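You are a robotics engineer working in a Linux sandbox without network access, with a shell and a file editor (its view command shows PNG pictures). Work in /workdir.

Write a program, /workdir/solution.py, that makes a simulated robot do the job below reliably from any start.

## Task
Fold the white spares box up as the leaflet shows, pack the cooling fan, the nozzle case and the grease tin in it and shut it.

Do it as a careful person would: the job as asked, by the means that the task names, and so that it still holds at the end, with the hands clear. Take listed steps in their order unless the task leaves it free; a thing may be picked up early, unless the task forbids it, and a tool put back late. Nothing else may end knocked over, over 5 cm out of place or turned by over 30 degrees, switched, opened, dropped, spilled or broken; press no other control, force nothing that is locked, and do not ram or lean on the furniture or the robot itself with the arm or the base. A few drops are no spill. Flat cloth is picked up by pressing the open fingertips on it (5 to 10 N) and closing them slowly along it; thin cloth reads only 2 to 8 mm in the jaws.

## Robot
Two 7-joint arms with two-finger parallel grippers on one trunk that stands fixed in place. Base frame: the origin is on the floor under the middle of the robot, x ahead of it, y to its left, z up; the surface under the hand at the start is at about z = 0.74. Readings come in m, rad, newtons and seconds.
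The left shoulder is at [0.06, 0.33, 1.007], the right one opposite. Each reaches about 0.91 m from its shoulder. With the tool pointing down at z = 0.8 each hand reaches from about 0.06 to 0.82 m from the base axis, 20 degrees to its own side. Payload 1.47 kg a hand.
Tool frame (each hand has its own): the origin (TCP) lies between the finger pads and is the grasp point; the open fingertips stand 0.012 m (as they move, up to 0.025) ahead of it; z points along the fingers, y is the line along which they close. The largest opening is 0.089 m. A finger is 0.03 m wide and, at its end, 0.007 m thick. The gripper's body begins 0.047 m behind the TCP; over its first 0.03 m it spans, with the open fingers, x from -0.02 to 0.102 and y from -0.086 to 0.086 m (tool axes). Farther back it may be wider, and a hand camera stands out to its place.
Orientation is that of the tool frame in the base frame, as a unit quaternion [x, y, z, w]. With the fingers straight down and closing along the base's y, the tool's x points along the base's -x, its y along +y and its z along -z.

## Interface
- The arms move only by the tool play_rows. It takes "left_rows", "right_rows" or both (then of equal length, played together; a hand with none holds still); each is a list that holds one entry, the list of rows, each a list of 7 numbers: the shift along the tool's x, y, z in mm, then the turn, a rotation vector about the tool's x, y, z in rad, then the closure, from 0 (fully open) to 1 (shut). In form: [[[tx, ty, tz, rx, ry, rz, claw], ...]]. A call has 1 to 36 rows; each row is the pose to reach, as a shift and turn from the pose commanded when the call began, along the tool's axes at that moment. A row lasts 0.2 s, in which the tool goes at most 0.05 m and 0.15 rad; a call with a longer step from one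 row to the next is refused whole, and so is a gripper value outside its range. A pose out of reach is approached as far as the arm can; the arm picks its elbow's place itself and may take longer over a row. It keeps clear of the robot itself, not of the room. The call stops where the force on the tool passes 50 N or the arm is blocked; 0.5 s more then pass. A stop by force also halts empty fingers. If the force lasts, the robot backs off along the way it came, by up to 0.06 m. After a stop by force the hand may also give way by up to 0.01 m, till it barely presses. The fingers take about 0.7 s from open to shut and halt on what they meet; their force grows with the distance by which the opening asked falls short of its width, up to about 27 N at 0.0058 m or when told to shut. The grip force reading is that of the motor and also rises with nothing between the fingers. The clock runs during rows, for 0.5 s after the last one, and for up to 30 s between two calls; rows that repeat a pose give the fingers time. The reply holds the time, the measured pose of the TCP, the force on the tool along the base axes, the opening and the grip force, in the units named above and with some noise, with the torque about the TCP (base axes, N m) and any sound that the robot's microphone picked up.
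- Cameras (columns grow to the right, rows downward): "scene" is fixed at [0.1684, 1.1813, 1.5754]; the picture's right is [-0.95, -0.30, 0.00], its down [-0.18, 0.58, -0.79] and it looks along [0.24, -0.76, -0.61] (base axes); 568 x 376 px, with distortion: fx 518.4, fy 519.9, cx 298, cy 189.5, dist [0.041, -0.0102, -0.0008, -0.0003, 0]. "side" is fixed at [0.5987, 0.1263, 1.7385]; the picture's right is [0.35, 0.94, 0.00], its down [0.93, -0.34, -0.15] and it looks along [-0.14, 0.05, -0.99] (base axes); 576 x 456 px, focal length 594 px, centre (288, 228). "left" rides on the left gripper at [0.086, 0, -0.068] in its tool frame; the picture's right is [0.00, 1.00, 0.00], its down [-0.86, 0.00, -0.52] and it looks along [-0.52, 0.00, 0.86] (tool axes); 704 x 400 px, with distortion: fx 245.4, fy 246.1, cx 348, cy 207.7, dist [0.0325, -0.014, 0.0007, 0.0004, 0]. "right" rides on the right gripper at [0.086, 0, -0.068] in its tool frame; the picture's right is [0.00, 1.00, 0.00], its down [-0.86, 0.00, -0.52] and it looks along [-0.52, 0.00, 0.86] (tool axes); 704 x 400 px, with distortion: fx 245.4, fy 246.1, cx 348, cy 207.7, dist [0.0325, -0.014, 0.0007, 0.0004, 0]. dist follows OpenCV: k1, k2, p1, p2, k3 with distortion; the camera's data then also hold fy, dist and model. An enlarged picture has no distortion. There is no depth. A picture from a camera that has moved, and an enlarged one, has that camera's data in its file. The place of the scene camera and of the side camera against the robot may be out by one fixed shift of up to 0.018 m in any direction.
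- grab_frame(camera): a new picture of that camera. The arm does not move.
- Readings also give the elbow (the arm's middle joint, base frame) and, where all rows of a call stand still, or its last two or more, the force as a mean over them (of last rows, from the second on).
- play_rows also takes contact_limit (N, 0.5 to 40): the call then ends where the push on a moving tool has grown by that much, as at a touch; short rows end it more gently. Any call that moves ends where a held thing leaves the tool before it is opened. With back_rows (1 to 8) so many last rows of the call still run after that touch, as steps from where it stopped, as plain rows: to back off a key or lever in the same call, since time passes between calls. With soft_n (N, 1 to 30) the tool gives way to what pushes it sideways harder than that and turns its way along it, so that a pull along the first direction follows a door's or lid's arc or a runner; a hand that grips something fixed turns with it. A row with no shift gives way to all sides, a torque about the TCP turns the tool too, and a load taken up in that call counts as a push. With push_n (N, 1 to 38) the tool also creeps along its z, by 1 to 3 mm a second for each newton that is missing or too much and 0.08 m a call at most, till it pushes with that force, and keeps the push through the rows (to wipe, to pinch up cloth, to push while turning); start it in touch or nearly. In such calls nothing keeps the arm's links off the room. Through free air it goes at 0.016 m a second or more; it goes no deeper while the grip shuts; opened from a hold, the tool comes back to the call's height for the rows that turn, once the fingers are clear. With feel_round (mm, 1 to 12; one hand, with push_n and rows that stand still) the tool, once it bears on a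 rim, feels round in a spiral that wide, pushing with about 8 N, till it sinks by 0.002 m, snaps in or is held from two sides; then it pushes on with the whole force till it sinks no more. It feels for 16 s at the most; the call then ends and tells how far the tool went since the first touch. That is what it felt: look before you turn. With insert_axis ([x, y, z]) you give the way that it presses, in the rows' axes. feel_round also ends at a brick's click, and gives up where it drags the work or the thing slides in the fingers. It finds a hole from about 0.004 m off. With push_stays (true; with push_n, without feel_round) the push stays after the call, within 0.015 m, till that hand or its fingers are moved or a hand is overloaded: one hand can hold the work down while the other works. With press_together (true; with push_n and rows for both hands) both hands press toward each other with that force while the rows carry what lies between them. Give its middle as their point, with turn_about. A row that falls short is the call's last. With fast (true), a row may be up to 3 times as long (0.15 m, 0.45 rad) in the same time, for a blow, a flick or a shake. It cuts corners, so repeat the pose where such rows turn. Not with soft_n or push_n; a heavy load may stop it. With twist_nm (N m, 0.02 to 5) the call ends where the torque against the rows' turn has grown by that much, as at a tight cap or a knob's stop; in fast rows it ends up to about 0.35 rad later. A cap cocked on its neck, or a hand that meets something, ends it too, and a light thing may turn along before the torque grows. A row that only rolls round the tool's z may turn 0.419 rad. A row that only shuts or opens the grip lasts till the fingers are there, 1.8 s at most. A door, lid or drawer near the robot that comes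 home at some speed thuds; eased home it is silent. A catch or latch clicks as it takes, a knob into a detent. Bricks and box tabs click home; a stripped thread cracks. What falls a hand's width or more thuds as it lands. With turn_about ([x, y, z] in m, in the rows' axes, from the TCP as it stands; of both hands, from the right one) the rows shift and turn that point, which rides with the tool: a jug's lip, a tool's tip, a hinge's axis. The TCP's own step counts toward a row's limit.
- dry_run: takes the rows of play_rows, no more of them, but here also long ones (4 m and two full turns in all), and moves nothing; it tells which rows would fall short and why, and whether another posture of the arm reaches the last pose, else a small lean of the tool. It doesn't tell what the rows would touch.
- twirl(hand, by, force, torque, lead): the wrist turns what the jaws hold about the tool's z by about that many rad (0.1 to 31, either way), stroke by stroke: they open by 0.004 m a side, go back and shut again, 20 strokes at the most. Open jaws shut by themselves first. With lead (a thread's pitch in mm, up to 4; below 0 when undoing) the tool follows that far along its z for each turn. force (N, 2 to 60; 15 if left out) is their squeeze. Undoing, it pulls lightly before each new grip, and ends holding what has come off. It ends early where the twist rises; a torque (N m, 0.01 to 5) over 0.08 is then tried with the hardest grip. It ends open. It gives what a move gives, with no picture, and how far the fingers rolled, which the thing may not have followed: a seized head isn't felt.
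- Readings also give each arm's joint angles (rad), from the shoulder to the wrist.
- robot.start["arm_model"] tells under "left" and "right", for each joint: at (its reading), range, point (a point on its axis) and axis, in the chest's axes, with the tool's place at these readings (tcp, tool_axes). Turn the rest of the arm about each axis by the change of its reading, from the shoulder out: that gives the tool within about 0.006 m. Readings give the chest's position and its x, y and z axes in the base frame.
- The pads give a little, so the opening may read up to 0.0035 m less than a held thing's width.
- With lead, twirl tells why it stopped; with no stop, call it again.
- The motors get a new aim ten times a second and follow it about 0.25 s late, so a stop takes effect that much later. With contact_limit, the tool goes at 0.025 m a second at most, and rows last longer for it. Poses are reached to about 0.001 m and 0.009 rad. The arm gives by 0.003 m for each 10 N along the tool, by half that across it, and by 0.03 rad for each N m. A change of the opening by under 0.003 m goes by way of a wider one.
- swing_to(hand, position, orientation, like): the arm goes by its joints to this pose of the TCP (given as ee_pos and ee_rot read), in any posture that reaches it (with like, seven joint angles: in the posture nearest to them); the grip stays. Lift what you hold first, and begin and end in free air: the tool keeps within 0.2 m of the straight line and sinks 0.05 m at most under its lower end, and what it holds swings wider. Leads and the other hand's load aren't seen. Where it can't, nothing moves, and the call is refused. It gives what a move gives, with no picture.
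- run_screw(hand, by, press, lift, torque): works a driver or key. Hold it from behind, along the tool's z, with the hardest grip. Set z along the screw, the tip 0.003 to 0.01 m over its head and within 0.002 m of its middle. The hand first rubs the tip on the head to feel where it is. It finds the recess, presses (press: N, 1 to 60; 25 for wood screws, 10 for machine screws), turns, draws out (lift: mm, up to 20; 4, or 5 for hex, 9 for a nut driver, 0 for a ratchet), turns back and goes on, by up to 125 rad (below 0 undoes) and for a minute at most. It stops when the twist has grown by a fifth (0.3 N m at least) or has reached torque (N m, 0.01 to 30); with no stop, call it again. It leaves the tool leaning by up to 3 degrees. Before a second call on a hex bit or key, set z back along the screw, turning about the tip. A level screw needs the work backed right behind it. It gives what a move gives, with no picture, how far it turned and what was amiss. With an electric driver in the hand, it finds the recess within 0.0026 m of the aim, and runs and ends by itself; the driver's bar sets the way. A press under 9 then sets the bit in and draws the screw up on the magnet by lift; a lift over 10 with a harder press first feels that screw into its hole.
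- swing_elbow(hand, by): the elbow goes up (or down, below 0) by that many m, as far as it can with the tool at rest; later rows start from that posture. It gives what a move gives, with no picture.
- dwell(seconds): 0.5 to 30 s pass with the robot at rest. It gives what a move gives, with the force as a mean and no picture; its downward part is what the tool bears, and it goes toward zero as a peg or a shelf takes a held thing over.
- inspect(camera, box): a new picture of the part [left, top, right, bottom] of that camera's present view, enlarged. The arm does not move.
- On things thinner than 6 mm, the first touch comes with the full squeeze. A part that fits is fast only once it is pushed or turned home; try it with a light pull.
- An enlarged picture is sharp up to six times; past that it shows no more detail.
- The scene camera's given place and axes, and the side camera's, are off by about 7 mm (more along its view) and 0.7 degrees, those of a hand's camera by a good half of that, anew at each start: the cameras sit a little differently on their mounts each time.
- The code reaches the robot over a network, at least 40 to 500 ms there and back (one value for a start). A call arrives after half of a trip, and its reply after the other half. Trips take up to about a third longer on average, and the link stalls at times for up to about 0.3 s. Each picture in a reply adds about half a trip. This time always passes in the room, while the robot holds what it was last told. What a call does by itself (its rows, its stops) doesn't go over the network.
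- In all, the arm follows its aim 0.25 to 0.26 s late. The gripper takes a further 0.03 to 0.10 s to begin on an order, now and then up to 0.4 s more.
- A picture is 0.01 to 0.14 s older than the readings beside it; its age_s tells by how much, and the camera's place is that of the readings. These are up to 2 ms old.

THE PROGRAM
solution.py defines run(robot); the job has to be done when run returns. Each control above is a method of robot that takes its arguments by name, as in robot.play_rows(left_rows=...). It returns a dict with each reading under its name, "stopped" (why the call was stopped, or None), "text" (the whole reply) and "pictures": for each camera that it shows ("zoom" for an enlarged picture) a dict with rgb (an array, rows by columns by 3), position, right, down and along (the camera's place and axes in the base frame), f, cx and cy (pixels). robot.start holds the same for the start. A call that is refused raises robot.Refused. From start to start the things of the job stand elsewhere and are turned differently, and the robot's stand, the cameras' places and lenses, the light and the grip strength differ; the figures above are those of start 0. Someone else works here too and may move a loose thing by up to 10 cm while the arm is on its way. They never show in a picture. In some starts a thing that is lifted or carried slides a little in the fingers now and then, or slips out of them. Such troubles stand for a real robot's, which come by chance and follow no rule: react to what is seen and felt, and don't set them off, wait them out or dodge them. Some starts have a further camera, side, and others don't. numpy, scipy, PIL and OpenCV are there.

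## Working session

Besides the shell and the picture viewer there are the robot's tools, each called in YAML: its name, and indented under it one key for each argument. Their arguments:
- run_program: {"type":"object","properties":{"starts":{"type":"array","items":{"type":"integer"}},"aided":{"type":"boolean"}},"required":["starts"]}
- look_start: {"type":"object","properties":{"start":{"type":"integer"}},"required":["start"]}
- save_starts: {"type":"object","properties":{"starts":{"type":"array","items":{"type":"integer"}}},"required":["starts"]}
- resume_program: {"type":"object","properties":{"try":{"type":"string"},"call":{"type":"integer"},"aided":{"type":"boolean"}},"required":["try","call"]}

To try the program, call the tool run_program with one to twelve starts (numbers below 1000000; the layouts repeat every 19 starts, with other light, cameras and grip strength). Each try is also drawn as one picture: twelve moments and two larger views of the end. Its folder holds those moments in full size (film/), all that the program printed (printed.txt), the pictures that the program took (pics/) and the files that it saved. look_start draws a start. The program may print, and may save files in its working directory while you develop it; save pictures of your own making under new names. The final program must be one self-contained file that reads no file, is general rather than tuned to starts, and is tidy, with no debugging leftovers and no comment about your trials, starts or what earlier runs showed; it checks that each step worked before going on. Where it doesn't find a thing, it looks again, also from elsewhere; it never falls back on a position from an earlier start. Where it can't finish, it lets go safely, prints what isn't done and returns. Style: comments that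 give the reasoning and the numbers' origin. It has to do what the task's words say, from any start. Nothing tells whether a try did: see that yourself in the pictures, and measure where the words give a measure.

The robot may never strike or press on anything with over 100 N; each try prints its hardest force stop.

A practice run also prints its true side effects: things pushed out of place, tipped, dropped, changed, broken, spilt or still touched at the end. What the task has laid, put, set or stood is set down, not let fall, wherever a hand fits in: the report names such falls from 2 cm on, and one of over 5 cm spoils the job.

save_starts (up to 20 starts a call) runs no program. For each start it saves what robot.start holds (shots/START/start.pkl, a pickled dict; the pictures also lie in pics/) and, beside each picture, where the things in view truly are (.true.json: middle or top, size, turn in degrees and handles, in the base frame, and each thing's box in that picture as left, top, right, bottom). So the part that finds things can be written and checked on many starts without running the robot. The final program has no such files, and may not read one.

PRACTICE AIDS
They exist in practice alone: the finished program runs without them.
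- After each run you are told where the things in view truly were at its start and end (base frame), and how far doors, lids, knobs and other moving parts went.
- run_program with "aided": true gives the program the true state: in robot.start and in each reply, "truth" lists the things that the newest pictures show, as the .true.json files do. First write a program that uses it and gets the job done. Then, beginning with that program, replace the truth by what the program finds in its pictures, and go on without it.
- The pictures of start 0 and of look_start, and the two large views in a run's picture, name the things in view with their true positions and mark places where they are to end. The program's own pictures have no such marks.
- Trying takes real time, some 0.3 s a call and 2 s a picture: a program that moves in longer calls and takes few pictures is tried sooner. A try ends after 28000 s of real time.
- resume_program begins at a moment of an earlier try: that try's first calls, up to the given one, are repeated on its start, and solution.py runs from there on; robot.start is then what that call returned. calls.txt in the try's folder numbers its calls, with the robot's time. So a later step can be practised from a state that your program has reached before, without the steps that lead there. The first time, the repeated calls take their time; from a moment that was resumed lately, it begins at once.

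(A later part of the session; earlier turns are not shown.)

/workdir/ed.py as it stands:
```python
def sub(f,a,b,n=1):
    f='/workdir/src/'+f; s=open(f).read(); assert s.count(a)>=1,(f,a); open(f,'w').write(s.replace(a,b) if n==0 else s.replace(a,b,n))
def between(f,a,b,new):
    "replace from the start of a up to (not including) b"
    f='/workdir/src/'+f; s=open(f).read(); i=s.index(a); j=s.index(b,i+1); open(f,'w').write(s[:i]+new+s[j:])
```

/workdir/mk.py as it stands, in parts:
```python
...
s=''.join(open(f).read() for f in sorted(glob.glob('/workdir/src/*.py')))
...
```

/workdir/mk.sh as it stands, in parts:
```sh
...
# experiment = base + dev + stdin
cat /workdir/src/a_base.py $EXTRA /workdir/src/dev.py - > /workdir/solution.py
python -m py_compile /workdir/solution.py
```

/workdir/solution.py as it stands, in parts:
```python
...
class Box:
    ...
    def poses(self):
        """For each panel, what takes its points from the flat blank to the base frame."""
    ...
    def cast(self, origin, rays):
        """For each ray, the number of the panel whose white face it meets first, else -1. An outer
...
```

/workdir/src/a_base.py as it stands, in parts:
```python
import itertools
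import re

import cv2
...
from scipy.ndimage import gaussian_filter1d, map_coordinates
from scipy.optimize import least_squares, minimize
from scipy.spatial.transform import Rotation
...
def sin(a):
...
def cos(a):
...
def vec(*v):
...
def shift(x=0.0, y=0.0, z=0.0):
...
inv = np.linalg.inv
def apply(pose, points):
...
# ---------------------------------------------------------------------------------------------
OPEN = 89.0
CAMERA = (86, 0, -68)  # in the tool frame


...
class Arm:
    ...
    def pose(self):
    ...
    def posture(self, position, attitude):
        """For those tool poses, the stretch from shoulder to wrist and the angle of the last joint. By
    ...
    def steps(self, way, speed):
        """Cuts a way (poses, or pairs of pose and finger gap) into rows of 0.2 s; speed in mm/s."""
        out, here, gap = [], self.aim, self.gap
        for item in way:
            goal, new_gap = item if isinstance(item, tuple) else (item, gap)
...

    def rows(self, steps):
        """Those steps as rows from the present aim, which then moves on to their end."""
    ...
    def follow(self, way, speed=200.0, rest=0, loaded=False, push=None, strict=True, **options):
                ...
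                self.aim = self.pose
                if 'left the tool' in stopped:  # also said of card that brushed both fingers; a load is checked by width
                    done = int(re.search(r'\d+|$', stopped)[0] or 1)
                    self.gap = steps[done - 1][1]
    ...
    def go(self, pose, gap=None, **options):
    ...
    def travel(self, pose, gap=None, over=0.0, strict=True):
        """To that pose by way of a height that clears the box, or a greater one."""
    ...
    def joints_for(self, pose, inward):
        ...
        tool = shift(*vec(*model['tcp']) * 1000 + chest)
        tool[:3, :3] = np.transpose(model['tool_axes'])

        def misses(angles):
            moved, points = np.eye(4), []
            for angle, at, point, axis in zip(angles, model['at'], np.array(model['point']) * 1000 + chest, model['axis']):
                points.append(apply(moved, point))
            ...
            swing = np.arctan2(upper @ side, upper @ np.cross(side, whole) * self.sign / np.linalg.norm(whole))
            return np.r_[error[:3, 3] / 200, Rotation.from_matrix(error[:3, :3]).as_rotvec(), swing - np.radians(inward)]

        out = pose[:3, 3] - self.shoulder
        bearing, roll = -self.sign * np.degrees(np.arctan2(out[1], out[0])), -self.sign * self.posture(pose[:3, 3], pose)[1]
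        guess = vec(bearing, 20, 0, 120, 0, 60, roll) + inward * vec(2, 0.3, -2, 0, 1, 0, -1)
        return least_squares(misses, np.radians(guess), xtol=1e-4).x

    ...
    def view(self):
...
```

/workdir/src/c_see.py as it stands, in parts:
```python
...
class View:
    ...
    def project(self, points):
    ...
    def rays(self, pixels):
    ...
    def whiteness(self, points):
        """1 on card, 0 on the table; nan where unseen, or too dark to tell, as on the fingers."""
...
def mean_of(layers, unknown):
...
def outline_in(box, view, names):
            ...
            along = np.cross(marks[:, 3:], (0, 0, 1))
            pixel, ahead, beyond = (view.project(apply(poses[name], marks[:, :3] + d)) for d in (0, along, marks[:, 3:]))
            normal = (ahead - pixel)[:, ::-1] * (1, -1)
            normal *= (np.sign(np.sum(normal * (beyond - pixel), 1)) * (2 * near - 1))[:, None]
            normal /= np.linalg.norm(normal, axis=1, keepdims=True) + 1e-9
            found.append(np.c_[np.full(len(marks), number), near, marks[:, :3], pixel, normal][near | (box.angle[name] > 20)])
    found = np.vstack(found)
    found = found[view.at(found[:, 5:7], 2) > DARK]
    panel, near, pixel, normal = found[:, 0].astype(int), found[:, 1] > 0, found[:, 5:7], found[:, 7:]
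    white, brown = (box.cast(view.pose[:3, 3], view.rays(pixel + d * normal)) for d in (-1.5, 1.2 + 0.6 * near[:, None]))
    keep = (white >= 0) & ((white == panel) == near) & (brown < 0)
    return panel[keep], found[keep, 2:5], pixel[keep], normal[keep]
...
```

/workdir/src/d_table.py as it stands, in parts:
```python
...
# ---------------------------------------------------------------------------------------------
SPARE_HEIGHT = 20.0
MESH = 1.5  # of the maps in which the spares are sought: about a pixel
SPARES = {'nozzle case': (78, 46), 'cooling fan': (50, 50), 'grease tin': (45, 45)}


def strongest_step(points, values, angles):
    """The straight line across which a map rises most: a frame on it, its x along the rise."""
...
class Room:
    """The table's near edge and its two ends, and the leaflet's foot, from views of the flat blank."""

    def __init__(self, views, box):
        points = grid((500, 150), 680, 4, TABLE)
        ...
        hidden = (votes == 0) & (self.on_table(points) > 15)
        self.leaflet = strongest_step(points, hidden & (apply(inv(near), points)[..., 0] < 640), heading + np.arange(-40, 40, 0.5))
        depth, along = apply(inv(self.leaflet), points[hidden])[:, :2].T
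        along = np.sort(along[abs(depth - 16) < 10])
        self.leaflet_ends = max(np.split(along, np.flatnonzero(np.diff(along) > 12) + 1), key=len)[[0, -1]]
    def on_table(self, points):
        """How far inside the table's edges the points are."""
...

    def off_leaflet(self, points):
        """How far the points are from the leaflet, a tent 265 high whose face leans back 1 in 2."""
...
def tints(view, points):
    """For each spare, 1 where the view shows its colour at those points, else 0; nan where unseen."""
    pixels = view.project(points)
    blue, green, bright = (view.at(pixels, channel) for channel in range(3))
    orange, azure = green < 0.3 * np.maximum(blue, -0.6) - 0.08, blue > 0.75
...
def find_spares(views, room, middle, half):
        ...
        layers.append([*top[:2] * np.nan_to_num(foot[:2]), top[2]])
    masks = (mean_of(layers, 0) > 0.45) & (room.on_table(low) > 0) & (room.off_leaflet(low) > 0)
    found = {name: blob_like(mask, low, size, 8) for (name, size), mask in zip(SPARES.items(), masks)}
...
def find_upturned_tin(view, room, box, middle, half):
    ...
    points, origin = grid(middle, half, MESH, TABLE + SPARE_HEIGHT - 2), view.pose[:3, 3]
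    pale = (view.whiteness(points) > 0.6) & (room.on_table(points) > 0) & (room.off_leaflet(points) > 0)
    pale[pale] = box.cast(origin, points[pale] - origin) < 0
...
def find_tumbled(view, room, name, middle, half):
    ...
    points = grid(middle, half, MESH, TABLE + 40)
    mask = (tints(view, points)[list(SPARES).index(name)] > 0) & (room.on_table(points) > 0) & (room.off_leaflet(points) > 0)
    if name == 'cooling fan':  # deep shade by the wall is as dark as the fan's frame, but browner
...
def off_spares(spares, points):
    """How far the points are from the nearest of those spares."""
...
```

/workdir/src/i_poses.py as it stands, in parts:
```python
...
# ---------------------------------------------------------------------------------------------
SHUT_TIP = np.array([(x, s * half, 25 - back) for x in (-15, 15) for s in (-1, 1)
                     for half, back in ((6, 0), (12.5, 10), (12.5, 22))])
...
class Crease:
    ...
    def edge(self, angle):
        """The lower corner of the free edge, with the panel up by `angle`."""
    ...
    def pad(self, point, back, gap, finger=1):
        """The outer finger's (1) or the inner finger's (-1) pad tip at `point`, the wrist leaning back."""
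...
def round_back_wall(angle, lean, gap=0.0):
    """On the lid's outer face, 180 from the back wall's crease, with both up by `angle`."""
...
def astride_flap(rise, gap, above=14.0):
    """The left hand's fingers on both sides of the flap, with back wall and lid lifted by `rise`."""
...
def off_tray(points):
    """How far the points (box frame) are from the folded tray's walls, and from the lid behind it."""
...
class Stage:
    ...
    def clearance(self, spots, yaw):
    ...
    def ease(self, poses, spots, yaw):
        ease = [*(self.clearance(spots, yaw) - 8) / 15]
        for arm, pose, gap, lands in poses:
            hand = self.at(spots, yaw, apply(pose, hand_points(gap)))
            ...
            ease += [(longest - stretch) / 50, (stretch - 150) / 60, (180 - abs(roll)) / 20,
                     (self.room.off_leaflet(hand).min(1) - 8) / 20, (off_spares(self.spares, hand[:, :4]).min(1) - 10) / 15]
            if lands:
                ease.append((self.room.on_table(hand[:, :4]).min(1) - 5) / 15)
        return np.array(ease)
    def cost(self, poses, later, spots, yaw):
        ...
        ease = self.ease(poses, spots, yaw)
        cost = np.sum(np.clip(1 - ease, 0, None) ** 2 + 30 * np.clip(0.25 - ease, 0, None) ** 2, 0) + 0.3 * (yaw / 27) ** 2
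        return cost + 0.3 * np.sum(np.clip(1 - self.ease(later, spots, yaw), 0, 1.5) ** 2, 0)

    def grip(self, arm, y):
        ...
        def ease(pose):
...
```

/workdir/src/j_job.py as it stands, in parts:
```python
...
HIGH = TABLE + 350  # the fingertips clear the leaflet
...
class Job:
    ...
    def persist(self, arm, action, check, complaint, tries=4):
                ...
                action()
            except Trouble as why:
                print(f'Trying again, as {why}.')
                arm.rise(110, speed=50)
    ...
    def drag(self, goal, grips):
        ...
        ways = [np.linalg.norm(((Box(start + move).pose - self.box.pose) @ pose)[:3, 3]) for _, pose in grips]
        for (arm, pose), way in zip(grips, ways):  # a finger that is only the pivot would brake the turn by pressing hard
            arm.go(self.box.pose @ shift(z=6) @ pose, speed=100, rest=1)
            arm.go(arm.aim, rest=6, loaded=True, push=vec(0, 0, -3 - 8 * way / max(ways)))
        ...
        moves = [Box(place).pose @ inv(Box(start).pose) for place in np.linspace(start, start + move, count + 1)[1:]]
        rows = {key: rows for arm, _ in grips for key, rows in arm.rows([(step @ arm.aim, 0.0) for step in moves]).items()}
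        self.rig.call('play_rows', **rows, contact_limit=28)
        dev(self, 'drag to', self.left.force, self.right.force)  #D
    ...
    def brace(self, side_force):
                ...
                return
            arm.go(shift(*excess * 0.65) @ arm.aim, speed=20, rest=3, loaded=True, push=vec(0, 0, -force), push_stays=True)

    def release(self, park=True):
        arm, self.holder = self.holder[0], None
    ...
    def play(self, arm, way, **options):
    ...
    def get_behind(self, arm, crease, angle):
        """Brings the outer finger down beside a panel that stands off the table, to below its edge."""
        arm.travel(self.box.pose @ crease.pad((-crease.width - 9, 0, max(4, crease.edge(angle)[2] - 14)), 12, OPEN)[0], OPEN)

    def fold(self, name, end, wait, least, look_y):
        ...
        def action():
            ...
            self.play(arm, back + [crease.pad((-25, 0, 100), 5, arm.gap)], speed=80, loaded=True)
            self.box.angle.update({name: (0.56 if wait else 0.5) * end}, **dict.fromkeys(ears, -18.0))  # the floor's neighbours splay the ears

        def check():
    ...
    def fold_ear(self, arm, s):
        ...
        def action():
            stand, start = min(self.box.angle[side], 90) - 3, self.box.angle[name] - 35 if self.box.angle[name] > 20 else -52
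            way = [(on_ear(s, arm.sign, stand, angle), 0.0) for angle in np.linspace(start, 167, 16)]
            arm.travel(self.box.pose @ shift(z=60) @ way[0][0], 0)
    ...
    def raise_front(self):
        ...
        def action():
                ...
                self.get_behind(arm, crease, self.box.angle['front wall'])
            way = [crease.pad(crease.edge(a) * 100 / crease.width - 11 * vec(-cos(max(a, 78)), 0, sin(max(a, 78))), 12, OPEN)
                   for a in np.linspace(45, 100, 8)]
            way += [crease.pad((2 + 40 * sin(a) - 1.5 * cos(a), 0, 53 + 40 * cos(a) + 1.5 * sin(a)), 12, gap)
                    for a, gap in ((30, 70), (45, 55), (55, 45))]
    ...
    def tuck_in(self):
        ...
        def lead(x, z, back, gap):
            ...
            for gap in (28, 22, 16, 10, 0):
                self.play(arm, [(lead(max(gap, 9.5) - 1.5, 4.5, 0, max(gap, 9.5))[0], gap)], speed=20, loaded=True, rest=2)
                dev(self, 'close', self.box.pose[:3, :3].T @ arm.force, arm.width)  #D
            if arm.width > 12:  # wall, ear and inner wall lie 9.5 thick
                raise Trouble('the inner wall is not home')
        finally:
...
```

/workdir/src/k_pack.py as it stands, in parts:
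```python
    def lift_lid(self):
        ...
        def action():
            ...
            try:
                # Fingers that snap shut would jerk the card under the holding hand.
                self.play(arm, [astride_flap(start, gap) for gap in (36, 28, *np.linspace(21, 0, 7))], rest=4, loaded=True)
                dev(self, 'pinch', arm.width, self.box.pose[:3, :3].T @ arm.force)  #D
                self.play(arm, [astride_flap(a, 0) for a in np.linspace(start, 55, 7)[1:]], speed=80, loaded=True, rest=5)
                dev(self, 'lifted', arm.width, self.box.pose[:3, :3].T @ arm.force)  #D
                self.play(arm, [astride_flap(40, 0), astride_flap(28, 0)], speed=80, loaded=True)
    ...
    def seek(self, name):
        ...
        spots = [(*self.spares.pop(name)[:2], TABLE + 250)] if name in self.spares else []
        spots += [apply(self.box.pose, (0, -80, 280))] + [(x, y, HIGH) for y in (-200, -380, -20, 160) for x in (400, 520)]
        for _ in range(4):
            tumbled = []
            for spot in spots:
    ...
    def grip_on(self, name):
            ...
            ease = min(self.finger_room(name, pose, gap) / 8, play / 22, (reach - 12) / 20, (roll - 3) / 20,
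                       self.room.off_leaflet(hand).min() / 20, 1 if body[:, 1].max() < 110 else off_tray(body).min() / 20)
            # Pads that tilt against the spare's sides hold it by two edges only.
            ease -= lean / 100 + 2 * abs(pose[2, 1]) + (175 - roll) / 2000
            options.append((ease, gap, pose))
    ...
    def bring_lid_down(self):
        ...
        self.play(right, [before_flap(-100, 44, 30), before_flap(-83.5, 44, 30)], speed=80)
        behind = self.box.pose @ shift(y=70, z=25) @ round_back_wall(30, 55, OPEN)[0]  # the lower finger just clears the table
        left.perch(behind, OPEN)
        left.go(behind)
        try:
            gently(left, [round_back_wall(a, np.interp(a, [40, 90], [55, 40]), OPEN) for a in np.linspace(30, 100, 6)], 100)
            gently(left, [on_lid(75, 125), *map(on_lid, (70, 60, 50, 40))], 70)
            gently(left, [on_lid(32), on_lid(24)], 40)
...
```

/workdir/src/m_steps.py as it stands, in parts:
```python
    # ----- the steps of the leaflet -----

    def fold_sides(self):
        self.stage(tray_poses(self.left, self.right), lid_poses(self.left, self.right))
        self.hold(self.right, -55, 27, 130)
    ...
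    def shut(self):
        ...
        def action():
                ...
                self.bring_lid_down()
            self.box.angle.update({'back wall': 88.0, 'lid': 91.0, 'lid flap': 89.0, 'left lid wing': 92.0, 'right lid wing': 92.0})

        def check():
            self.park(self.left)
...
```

View /workdir/v/a.png

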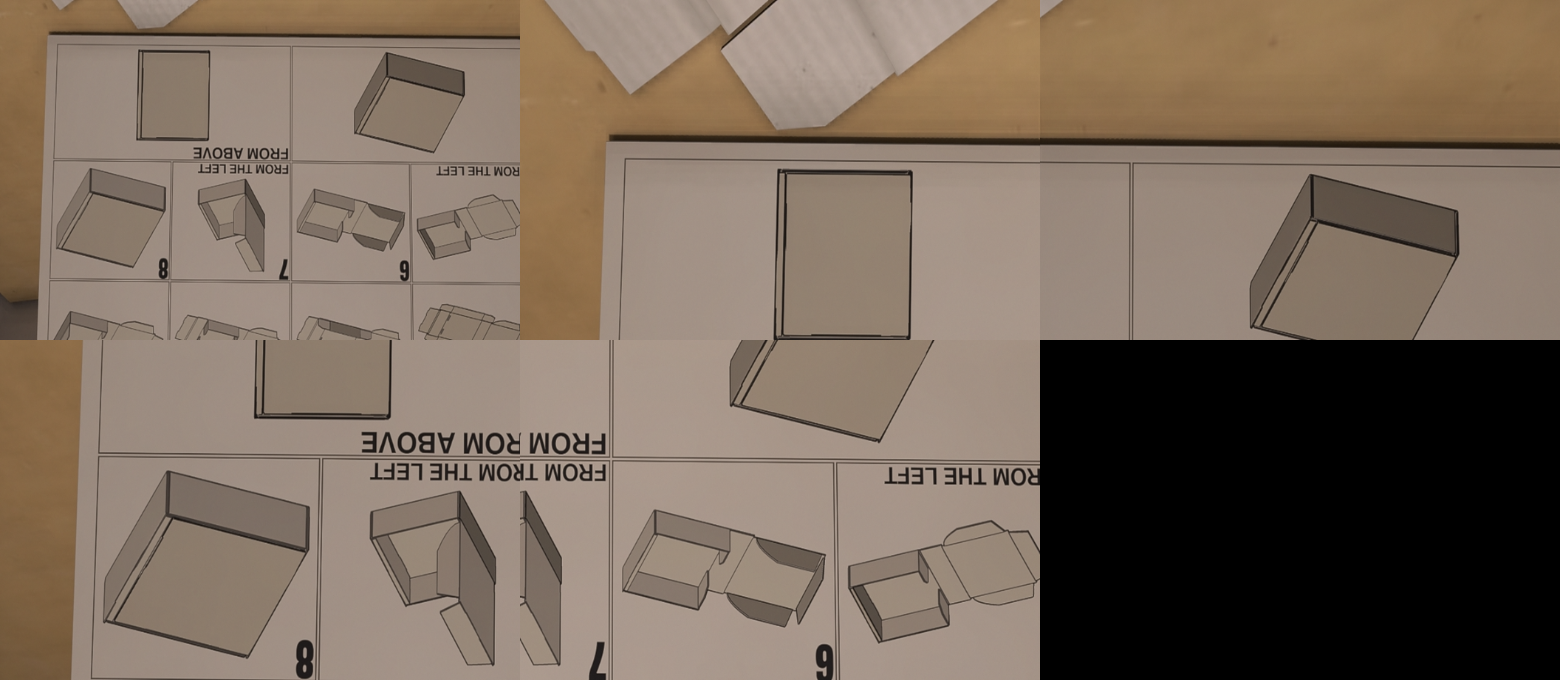

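```bash
cd /workdir && cat > e1.py <<'EOF'
from ed import *
sub('a_base.py', '''import itertools
import re
''', '''"""Folds the spares box from its flat blank, packs the fan, the nozzle case and the tin, and shuts it.

The order is the leaflet's: sides up, ears in, front wall up and rolled over into its slots, the lid's
wings and flap up, back wall up, and, once the spares are in, the lid down with wings and flap inside.
One hand pins the card to the table while the other folds.

All seeing is done with the hands' cameras. A model of the blank, with an angle for each crease, is
fitted to the outline in each picture. That gives the place for the next move and tells whether the
last one worked; one that didn't is done again.
"""
import itertools
import re
''')
sub('a_base.py', 'from scipy.optimize import least_squares, minimize', 'from scipy.optimize import least_squares')
sub('a_base.py', '''                if 'left the tool' in stopped:  # also said of card that brushed both fingers; a load is checked by width
''', '''                if 'left the tool' in stopped:  # also said of card that brushed by; a load is checked by its width
''')
sub('a_base.py', '''        tool[:3, :3] = np.transpose(model['tool_axes'])
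''', '''        tool[:3, :3] = np.transpose(model['tool_axes'])
        pivots = np.array(model['point']) * 1000 + chest
''')
sub('a_base.py', "zip(angles, model['at'], np.array(model['point']) * 1000 + chest, model['axis'])", "zip(angles, model['at'], pivots, model['axis'])")
sub('a_base.py', '''            return np.r_[error[:3, 3] / 200, Rotation.from_matrix(error[:3, :3]).as_rotvec(), swing - np.radians(inward)]
''', '''            twist = Rotation.from_matrix(error[:3, :3]).as_rotvec()
            return np.r_[error[:3, 3] / 200, twist, swing - np.radians(inward)]
''')
sub('a_base.py', '''        bearing, roll = -self.sign * np.degrees(np.arctan2(out[1], out[0])), -self.sign * self.posture(pose[:3, 3], pose)[1]
''', '''        bearing, roll = -self.sign * vec(np.degrees(np.arctan2(out[1], out[0])), self.posture(pose[:3, 3], pose)[1])
''')
sub('c_see.py', '''            pixel, ahead, beyond = (view.project(apply(poses[name], marks[:, :3] + d)) for d in (0, along, marks[:, 3:]))
''', '''            pixel, ahead, beyond = (view.project(apply(poses[name], marks[:, :3] + step))
                                    for step in (0, along, marks[:, 3:]))
''')
sub('c_see.py', '''            found.append(np.c_[np.full(len(marks), number), near, marks[:, :3], pixel, normal][near | (box.angle[name] > 20)])
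''', '''            rows = np.c_[np.full(len(marks), number), near, marks[:, :3], pixel, normal]
            found.append(rows[near | (box.angle[name] > 20)])
''')
sub('c_see.py', '''    white, brown = (box.cast(view.pose[:3, 3], view.rays(pixel + d * normal)) for d in (-1.5, 1.2 + 0.6 * near[:, None]))
''', '''    white, brown = (box.cast(view.pose[:3, 3], view.rays(pixel + step * normal))
                    for step in (-1.5, 1.2 + 0.6 * near[:, None]))
''')
sub('d_table.py', '''        self.leaflet = strongest_step(points, hidden & (apply(inv(near), points)[..., 0] < 640), heading + np.arange(-40, 40, 0.5))
''', '''        self.leaflet = strongest_step(points, hidden & (apply(inv(near), points)[..., 0] < 640),
                                      heading + np.arange(-40, 40, 0.5))
''')
sub('d_table.py', '''    def off_leaflet(self, points):''', '''    def free(self, points):
        """Whether the points are over the table and not in the leaflet."""
        return (self.on_table(points) > 0) & (self.off_leaflet(points) > 0)

    def off_leaflet(self, points):''')
sub('d_table.py', "(mean_of(layers, 0) > 0.45) & (room.on_table(low) > 0) & (room.off_leaflet(low) > 0)", "(mean_of(layers, 0) > 0.45) & room.free(low)")
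sub('d_table.py', "(view.whiteness(points) > 0.6) & (room.on_table(points) > 0) & (room.off_leaflet(points) > 0)", "(view.whiteness(points) > 0.6) & room.free(points)")
sub('d_table.py', "> 0) & (room.on_table(points) > 0) & (room.off_leaflet(points) > 0)", "> 0) & room.free(points)")
sub('i_poses.py', '''                     (self.room.off_leaflet(hand).min(1) - 8) / 20, (off_spares(self.spares, hand[:, :4]).min(1) - 10) / 15]
''', '''                     (self.room.off_leaflet(hand).min(1) - 8) / 20,
                     (off_spares(self.spares, hand[:, :4]).min(1) - 10) / 15]
''')
sub('i_poses.py', '''        cost = np.sum(np.clip(1 - ease, 0, None) ** 2 + 30 * np.clip(0.25 - ease, 0, None) ** 2, 0) + 0.3 * (yaw / 27) ** 2
        return cost + 0.3 * np.sum(np.clip(1 - self.ease(later, spots, yaw), 0, 1.5) ** 2, 0)
''', '''        cost = np.sum(np.clip(1 - ease, 0, None) ** 2 + 30 * np.clip(0.25 - ease, 0, None) ** 2, 0)
        return cost + 0.3 * ((yaw / 27) ** 2 + np.sum(np.clip(1 - self.ease(later, spots, yaw), 0, 1.5) ** 2, 0))
''')
sub('j_job.py', '''        for (arm, pose), way in zip(grips, ways):  # a finger that is only the pivot would brake the turn by pressing hard
''', '''        for (arm, pose), way in zip(grips, ways):  # a finger that is only the pivot presses lightly, not to brake
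''')
sub('j_job.py', '''        rows = {key: rows for arm, _ in grips for key, rows in arm.rows([(step @ arm.aim, 0.0) for step in moves]).items()}
''', '''        rows = {}
        for arm, _ in grips:
            rows.update(arm.rows([(step @ arm.aim, 0.0) for step in moves]))
''')
sub('j_job.py', '''            arm.go(shift(*excess * 0.65) @ arm.aim, speed=20, rest=3, loaded=True, push=vec(0, 0, -force), push_stays=True)
''', '''            arm.go(shift(*excess * 0.65) @ arm.aim, speed=20, rest=3, loaded=True,
                   push=vec(0, 0, -force), push_stays=True)
''')
sub('j_job.py', '''        arm.travel(self.box.pose @ crease.pad((-crease.width - 9, 0, max(4, crease.edge(angle)[2] - 14)), 12, OPEN)[0], OPEN)
''', '''        pose, gap = crease.pad((-crease.width - 9, 0, max(4, crease.edge(angle)[2] - 14)), 12, OPEN)
        arm.travel(self.box.pose @ pose, gap)
''')
sub('j_job.py', '''            self.box.angle.update({name: (0.56 if wait else 0.5) * end}, **dict.fromkeys(ears, -18.0))  # the floor's neighbours splay the ears
''', '''            self.box.angle[name] = (0.56 if wait else 0.5) * end
            self.box.angle.update(dict.fromkeys(ears, -18.0))  # the floor's neighbours splay the ears
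''')
sub('j_job.py', '''            stand, start = min(self.box.angle[side], 90) - 3, self.box.angle[name] - 35 if self.box.angle[name] > 20 else -52
''', '''            stand = min(self.box.angle[side], 90) - 3
            start = self.box.angle[name] - 35 if self.box.angle[name] > 20 else -52
''')
sub('j_job.py', '''            way = [crease.pad(crease.edge(a) * 100 / crease.width - 11 * vec(-cos(max(a, 78)), 0, sin(max(a, 78))), 12, OPEN)
                   for a in np.linspace(45, 100, 8)]
''', '''            way = [crease.pad(crease.edge(a) * 100 / crease.width - 11 * vec(-cos(max(a, 78)), 0, sin(max(a, 78))),
                              12, OPEN) for a in np.linspace(45, 100, 8)]
''')
sub('j_job.py', '''                self.play(arm, [(lead(max(gap, 9.5) - 1.5, 4.5, 0, max(gap, 9.5))[0], gap)], speed=20, loaded=True, rest=2)
''', '''                width = max(gap, 9.5)  # wall, ear and inner wall lie 9.5 thick
                self.play(arm, [(lead(width - 1.5, 4.5, 0, width)[0], gap)], speed=20, loaded=True, rest=2)
''')
sub('j_job.py', '''            if arm.width > 12:  # wall, ear and inner wall lie 9.5 thick
''', '''            if arm.width > 12:
''')
sub('k_pack.py', '''                # Fingers that snap shut would jerk the card under the holding hand.
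                self.play(arm, [astride_flap(start, gap) for gap in (36, 28, *np.linspace(21, 0, 7))], rest=4, loaded=True)
''', '''                gaps = 36, 28, *np.linspace(21, 0, 7)  # fingers that snap shut would jerk the holding hand
                self.play(arm, [astride_flap(start, gap) for gap in gaps], rest=4, loaded=True)
''')
sub('k_pack.py', '''                self.play(arm, [astride_flap(a, 0) for a in np.linspace(start, 55, 7)[1:]], speed=80, loaded=True, rest=5)
''', '''                lift = [astride_flap(rise, 0) for rise in np.linspace(start, 55, 7)[1:]]
                self.play(arm, lift, speed=80, loaded=True, rest=5)
''')
sub('k_pack.py', '''        spots += [apply(self.box.pose, (0, -80, 280))] + [(x, y, HIGH) for y in (-200, -380, -20, 160) for x in (400, 520)]
''', '''        spots += [apply(self.box.pose, (0, -80, 280))]
        spots += [(x, y, HIGH) for y in (-200, -380, -20, 160) for x in (400, 520)]
''')
sub('k_pack.py', '''                       self.room.off_leaflet(hand).min() / 20, 1 if body[:, 1].max() < 110 else off_tray(body).min() / 20)
''', '''                       self.room.off_leaflet(hand).min() / 20,
                       1 if body[:, 1].max() < 110 else off_tray(body).min() / 20)
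''')
sub('k_pack.py', '''        behind = self.box.pose @ shift(y=70, z=25) @ round_back_wall(30, 55, OPEN)[0]  # the lower finger just clears the table
''', '''        # Behind the lid, where the lower finger just clears the table.
        behind = self.box.pose @ shift(y=70, z=25) @ round_back_wall(30, 55, OPEN)[0]
''')
sub('k_pack.py', '''            gently(left, [round_back_wall(a, np.interp(a, [40, 90], [55, 40]), OPEN) for a in np.linspace(30, 100, 6)], 100)
''', '''            gently(left, [round_back_wall(a, np.interp(a, [40, 90], [55, 40]), OPEN) for a in range(30, 101, 14)], 100)
''')
sub('m_steps.py', '''            self.box.angle.update({'back wall': 88.0, 'lid': 91.0, 'lid flap': 89.0, 'left lid wing': 92.0, 'right lid wing': 92.0})
''', '''            self.box.angle.update({'back wall': 88.0, 'lid': 91.0, 'lid flap': 89.0,
                                   'left lid wing': 92.0, 'right lid wing': 92.0})
''')
sub('z_run.py', '''    except Trouble as why:
''', '''    except (Trouble, ValueError, IndexError) as why:  # a picture that shows nothing leaves the fits without data
''')
EOF
python e1.py && python mk.py final && awk 'length>120' solution.py; grep -n "#" solution.py | grep -v "^[0-9]*:# ---" | cut -c1-170 | grep -iE "start [0-9]|run |trial|tried|earlier|test|debug|practice"; grep -n "open(\|pickle\|truth" solution.py; tail -22 solution.py
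```

```text
1699 lines
                if arm is self.right and self.picked_at is not None:
                    self.put_back()
                arm.rise(self.rig.ceiling, speed=60)
                self.park(arm)
            except Trouble as why:
                print(f'The {arm.side} hand stays where it is, as {why}.')


def run(robot):
    job = Job(robot)
    steps = [('finding the blank', job.survey), ('folding the sides up', job.fold_sides),
             ('turning the ears in', job.fold_ears), ('locking the front wall', job.lock_front),
             ('folding the wings and the flap', job.fold_lid), ('raising the back wall', job.raise_back),
             ('packing the spares', job.pack), ('shutting the lid', job.shut)]
    try:
        while steps:
            steps[0][1]()
            steps.pop(0)
        print('The box is folded, packed and shut.')
    except (Trouble, ValueError, IndexError) as why:  # a picture that shows nothing leaves the fits without data
        print(f'Stopped, as {why}. Not done: {", ".join(name for name, _ in steps)}.')
    job.let_go()
```

```bash
cd /workdir && cat > e1.py <<'EOF'
from ed import *
sub('d_table.py', '''SPARE_HEIGHT = 20.0
MESH = 1.5  # of the maps in which the spares are sought: about a pixel
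SPARES = {'nozzle case': (78, 46), 'cooling fan': (50, 50), 'grease tin': (45, 45)}
''', '''# Lengths are measured from pictures, widths between the fingers. All three are about equally high.
SPARES = {'nozzle case': (78, 46), 'cooling fan': (50, 50), 'grease tin': (45, 45)}
SPARE_HEIGHT = 20.0
MESH = 1.5  # of the maps in which the spares are sought: about a pixel
''')
sub('d_table.py', '''    """For each spare, 1 where the view shows its colour at those points, else 0; nan where unseen."""
''', '''    """For each spare, 1 where the view shows its colour at those points, else 0; nan where unseen.
    Each limit lies between the spare's colour and that of card and table, lit or in shadow."""
''')
sub('d_table.py', '''    """The table's near edge and its two ends, and the leaflet's foot, from views of the flat blank."""
''', '''    """The table's near edge and its two ends, and the leaflet's foot, from views of the flat blank.
    Each view votes for the points where it sees the table's colour; under the leaflet none does."""
''')
sub('a_base.py', '''OPEN = 89.0
CAMERA = (86, 0, -68)  # in the tool frame
''', '''# The sizes of hands and arms come from the robot's description and from the hand cameras' pictures.
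OPEN = 89.0
CAMERA = (86, 0, -68)  # in the tool frame
''')
sub('a_base.py', '''        """Cuts a way (poses, or pairs of pose and finger gap) into rows of 0.2 s; speed in mm/s."""
''', '''        """Cuts a way (poses, or pairs of pose and finger gap) into rows of 0.2 s; speed in mm/s.
        A row turns 0.13 rad at most, a little under the robot's limit."""
''')
sub('i_poses.py', '''SHUT_TIP = np.array(''', '''# The shut fingers' last 22 mm, where they taper from 25 thick to 12.
SHUT_TIP = np.array(''')
sub('i_poses.py', '''        ease = [*(self.clearance(spots, yaw) - 8) / 15]
''', '''        """Each ease is a margin in mm or degrees, less what is needed, over what more is comfortable."""
        ease = [*(self.clearance(spots, yaw) - 8) / 15]
''')
sub('m_steps.py', '''    # ----- the steps of the leaflet -----
''', '''    # ----- the steps of the leaflet -----
    # The hold of 25 to 30 N gives enough friction against the 9 N with which a finger picks up an edge.
    # A panel is folded as far over as the finger that lies on it leaves room for.
''')
EOF
python e1.py && python mk.py final && awk 'length>120' solution.py; rm -rf old/src_final && cp -r src old/src_final && cp solution.py old/final_065.py
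```

```text
1708 lines
```

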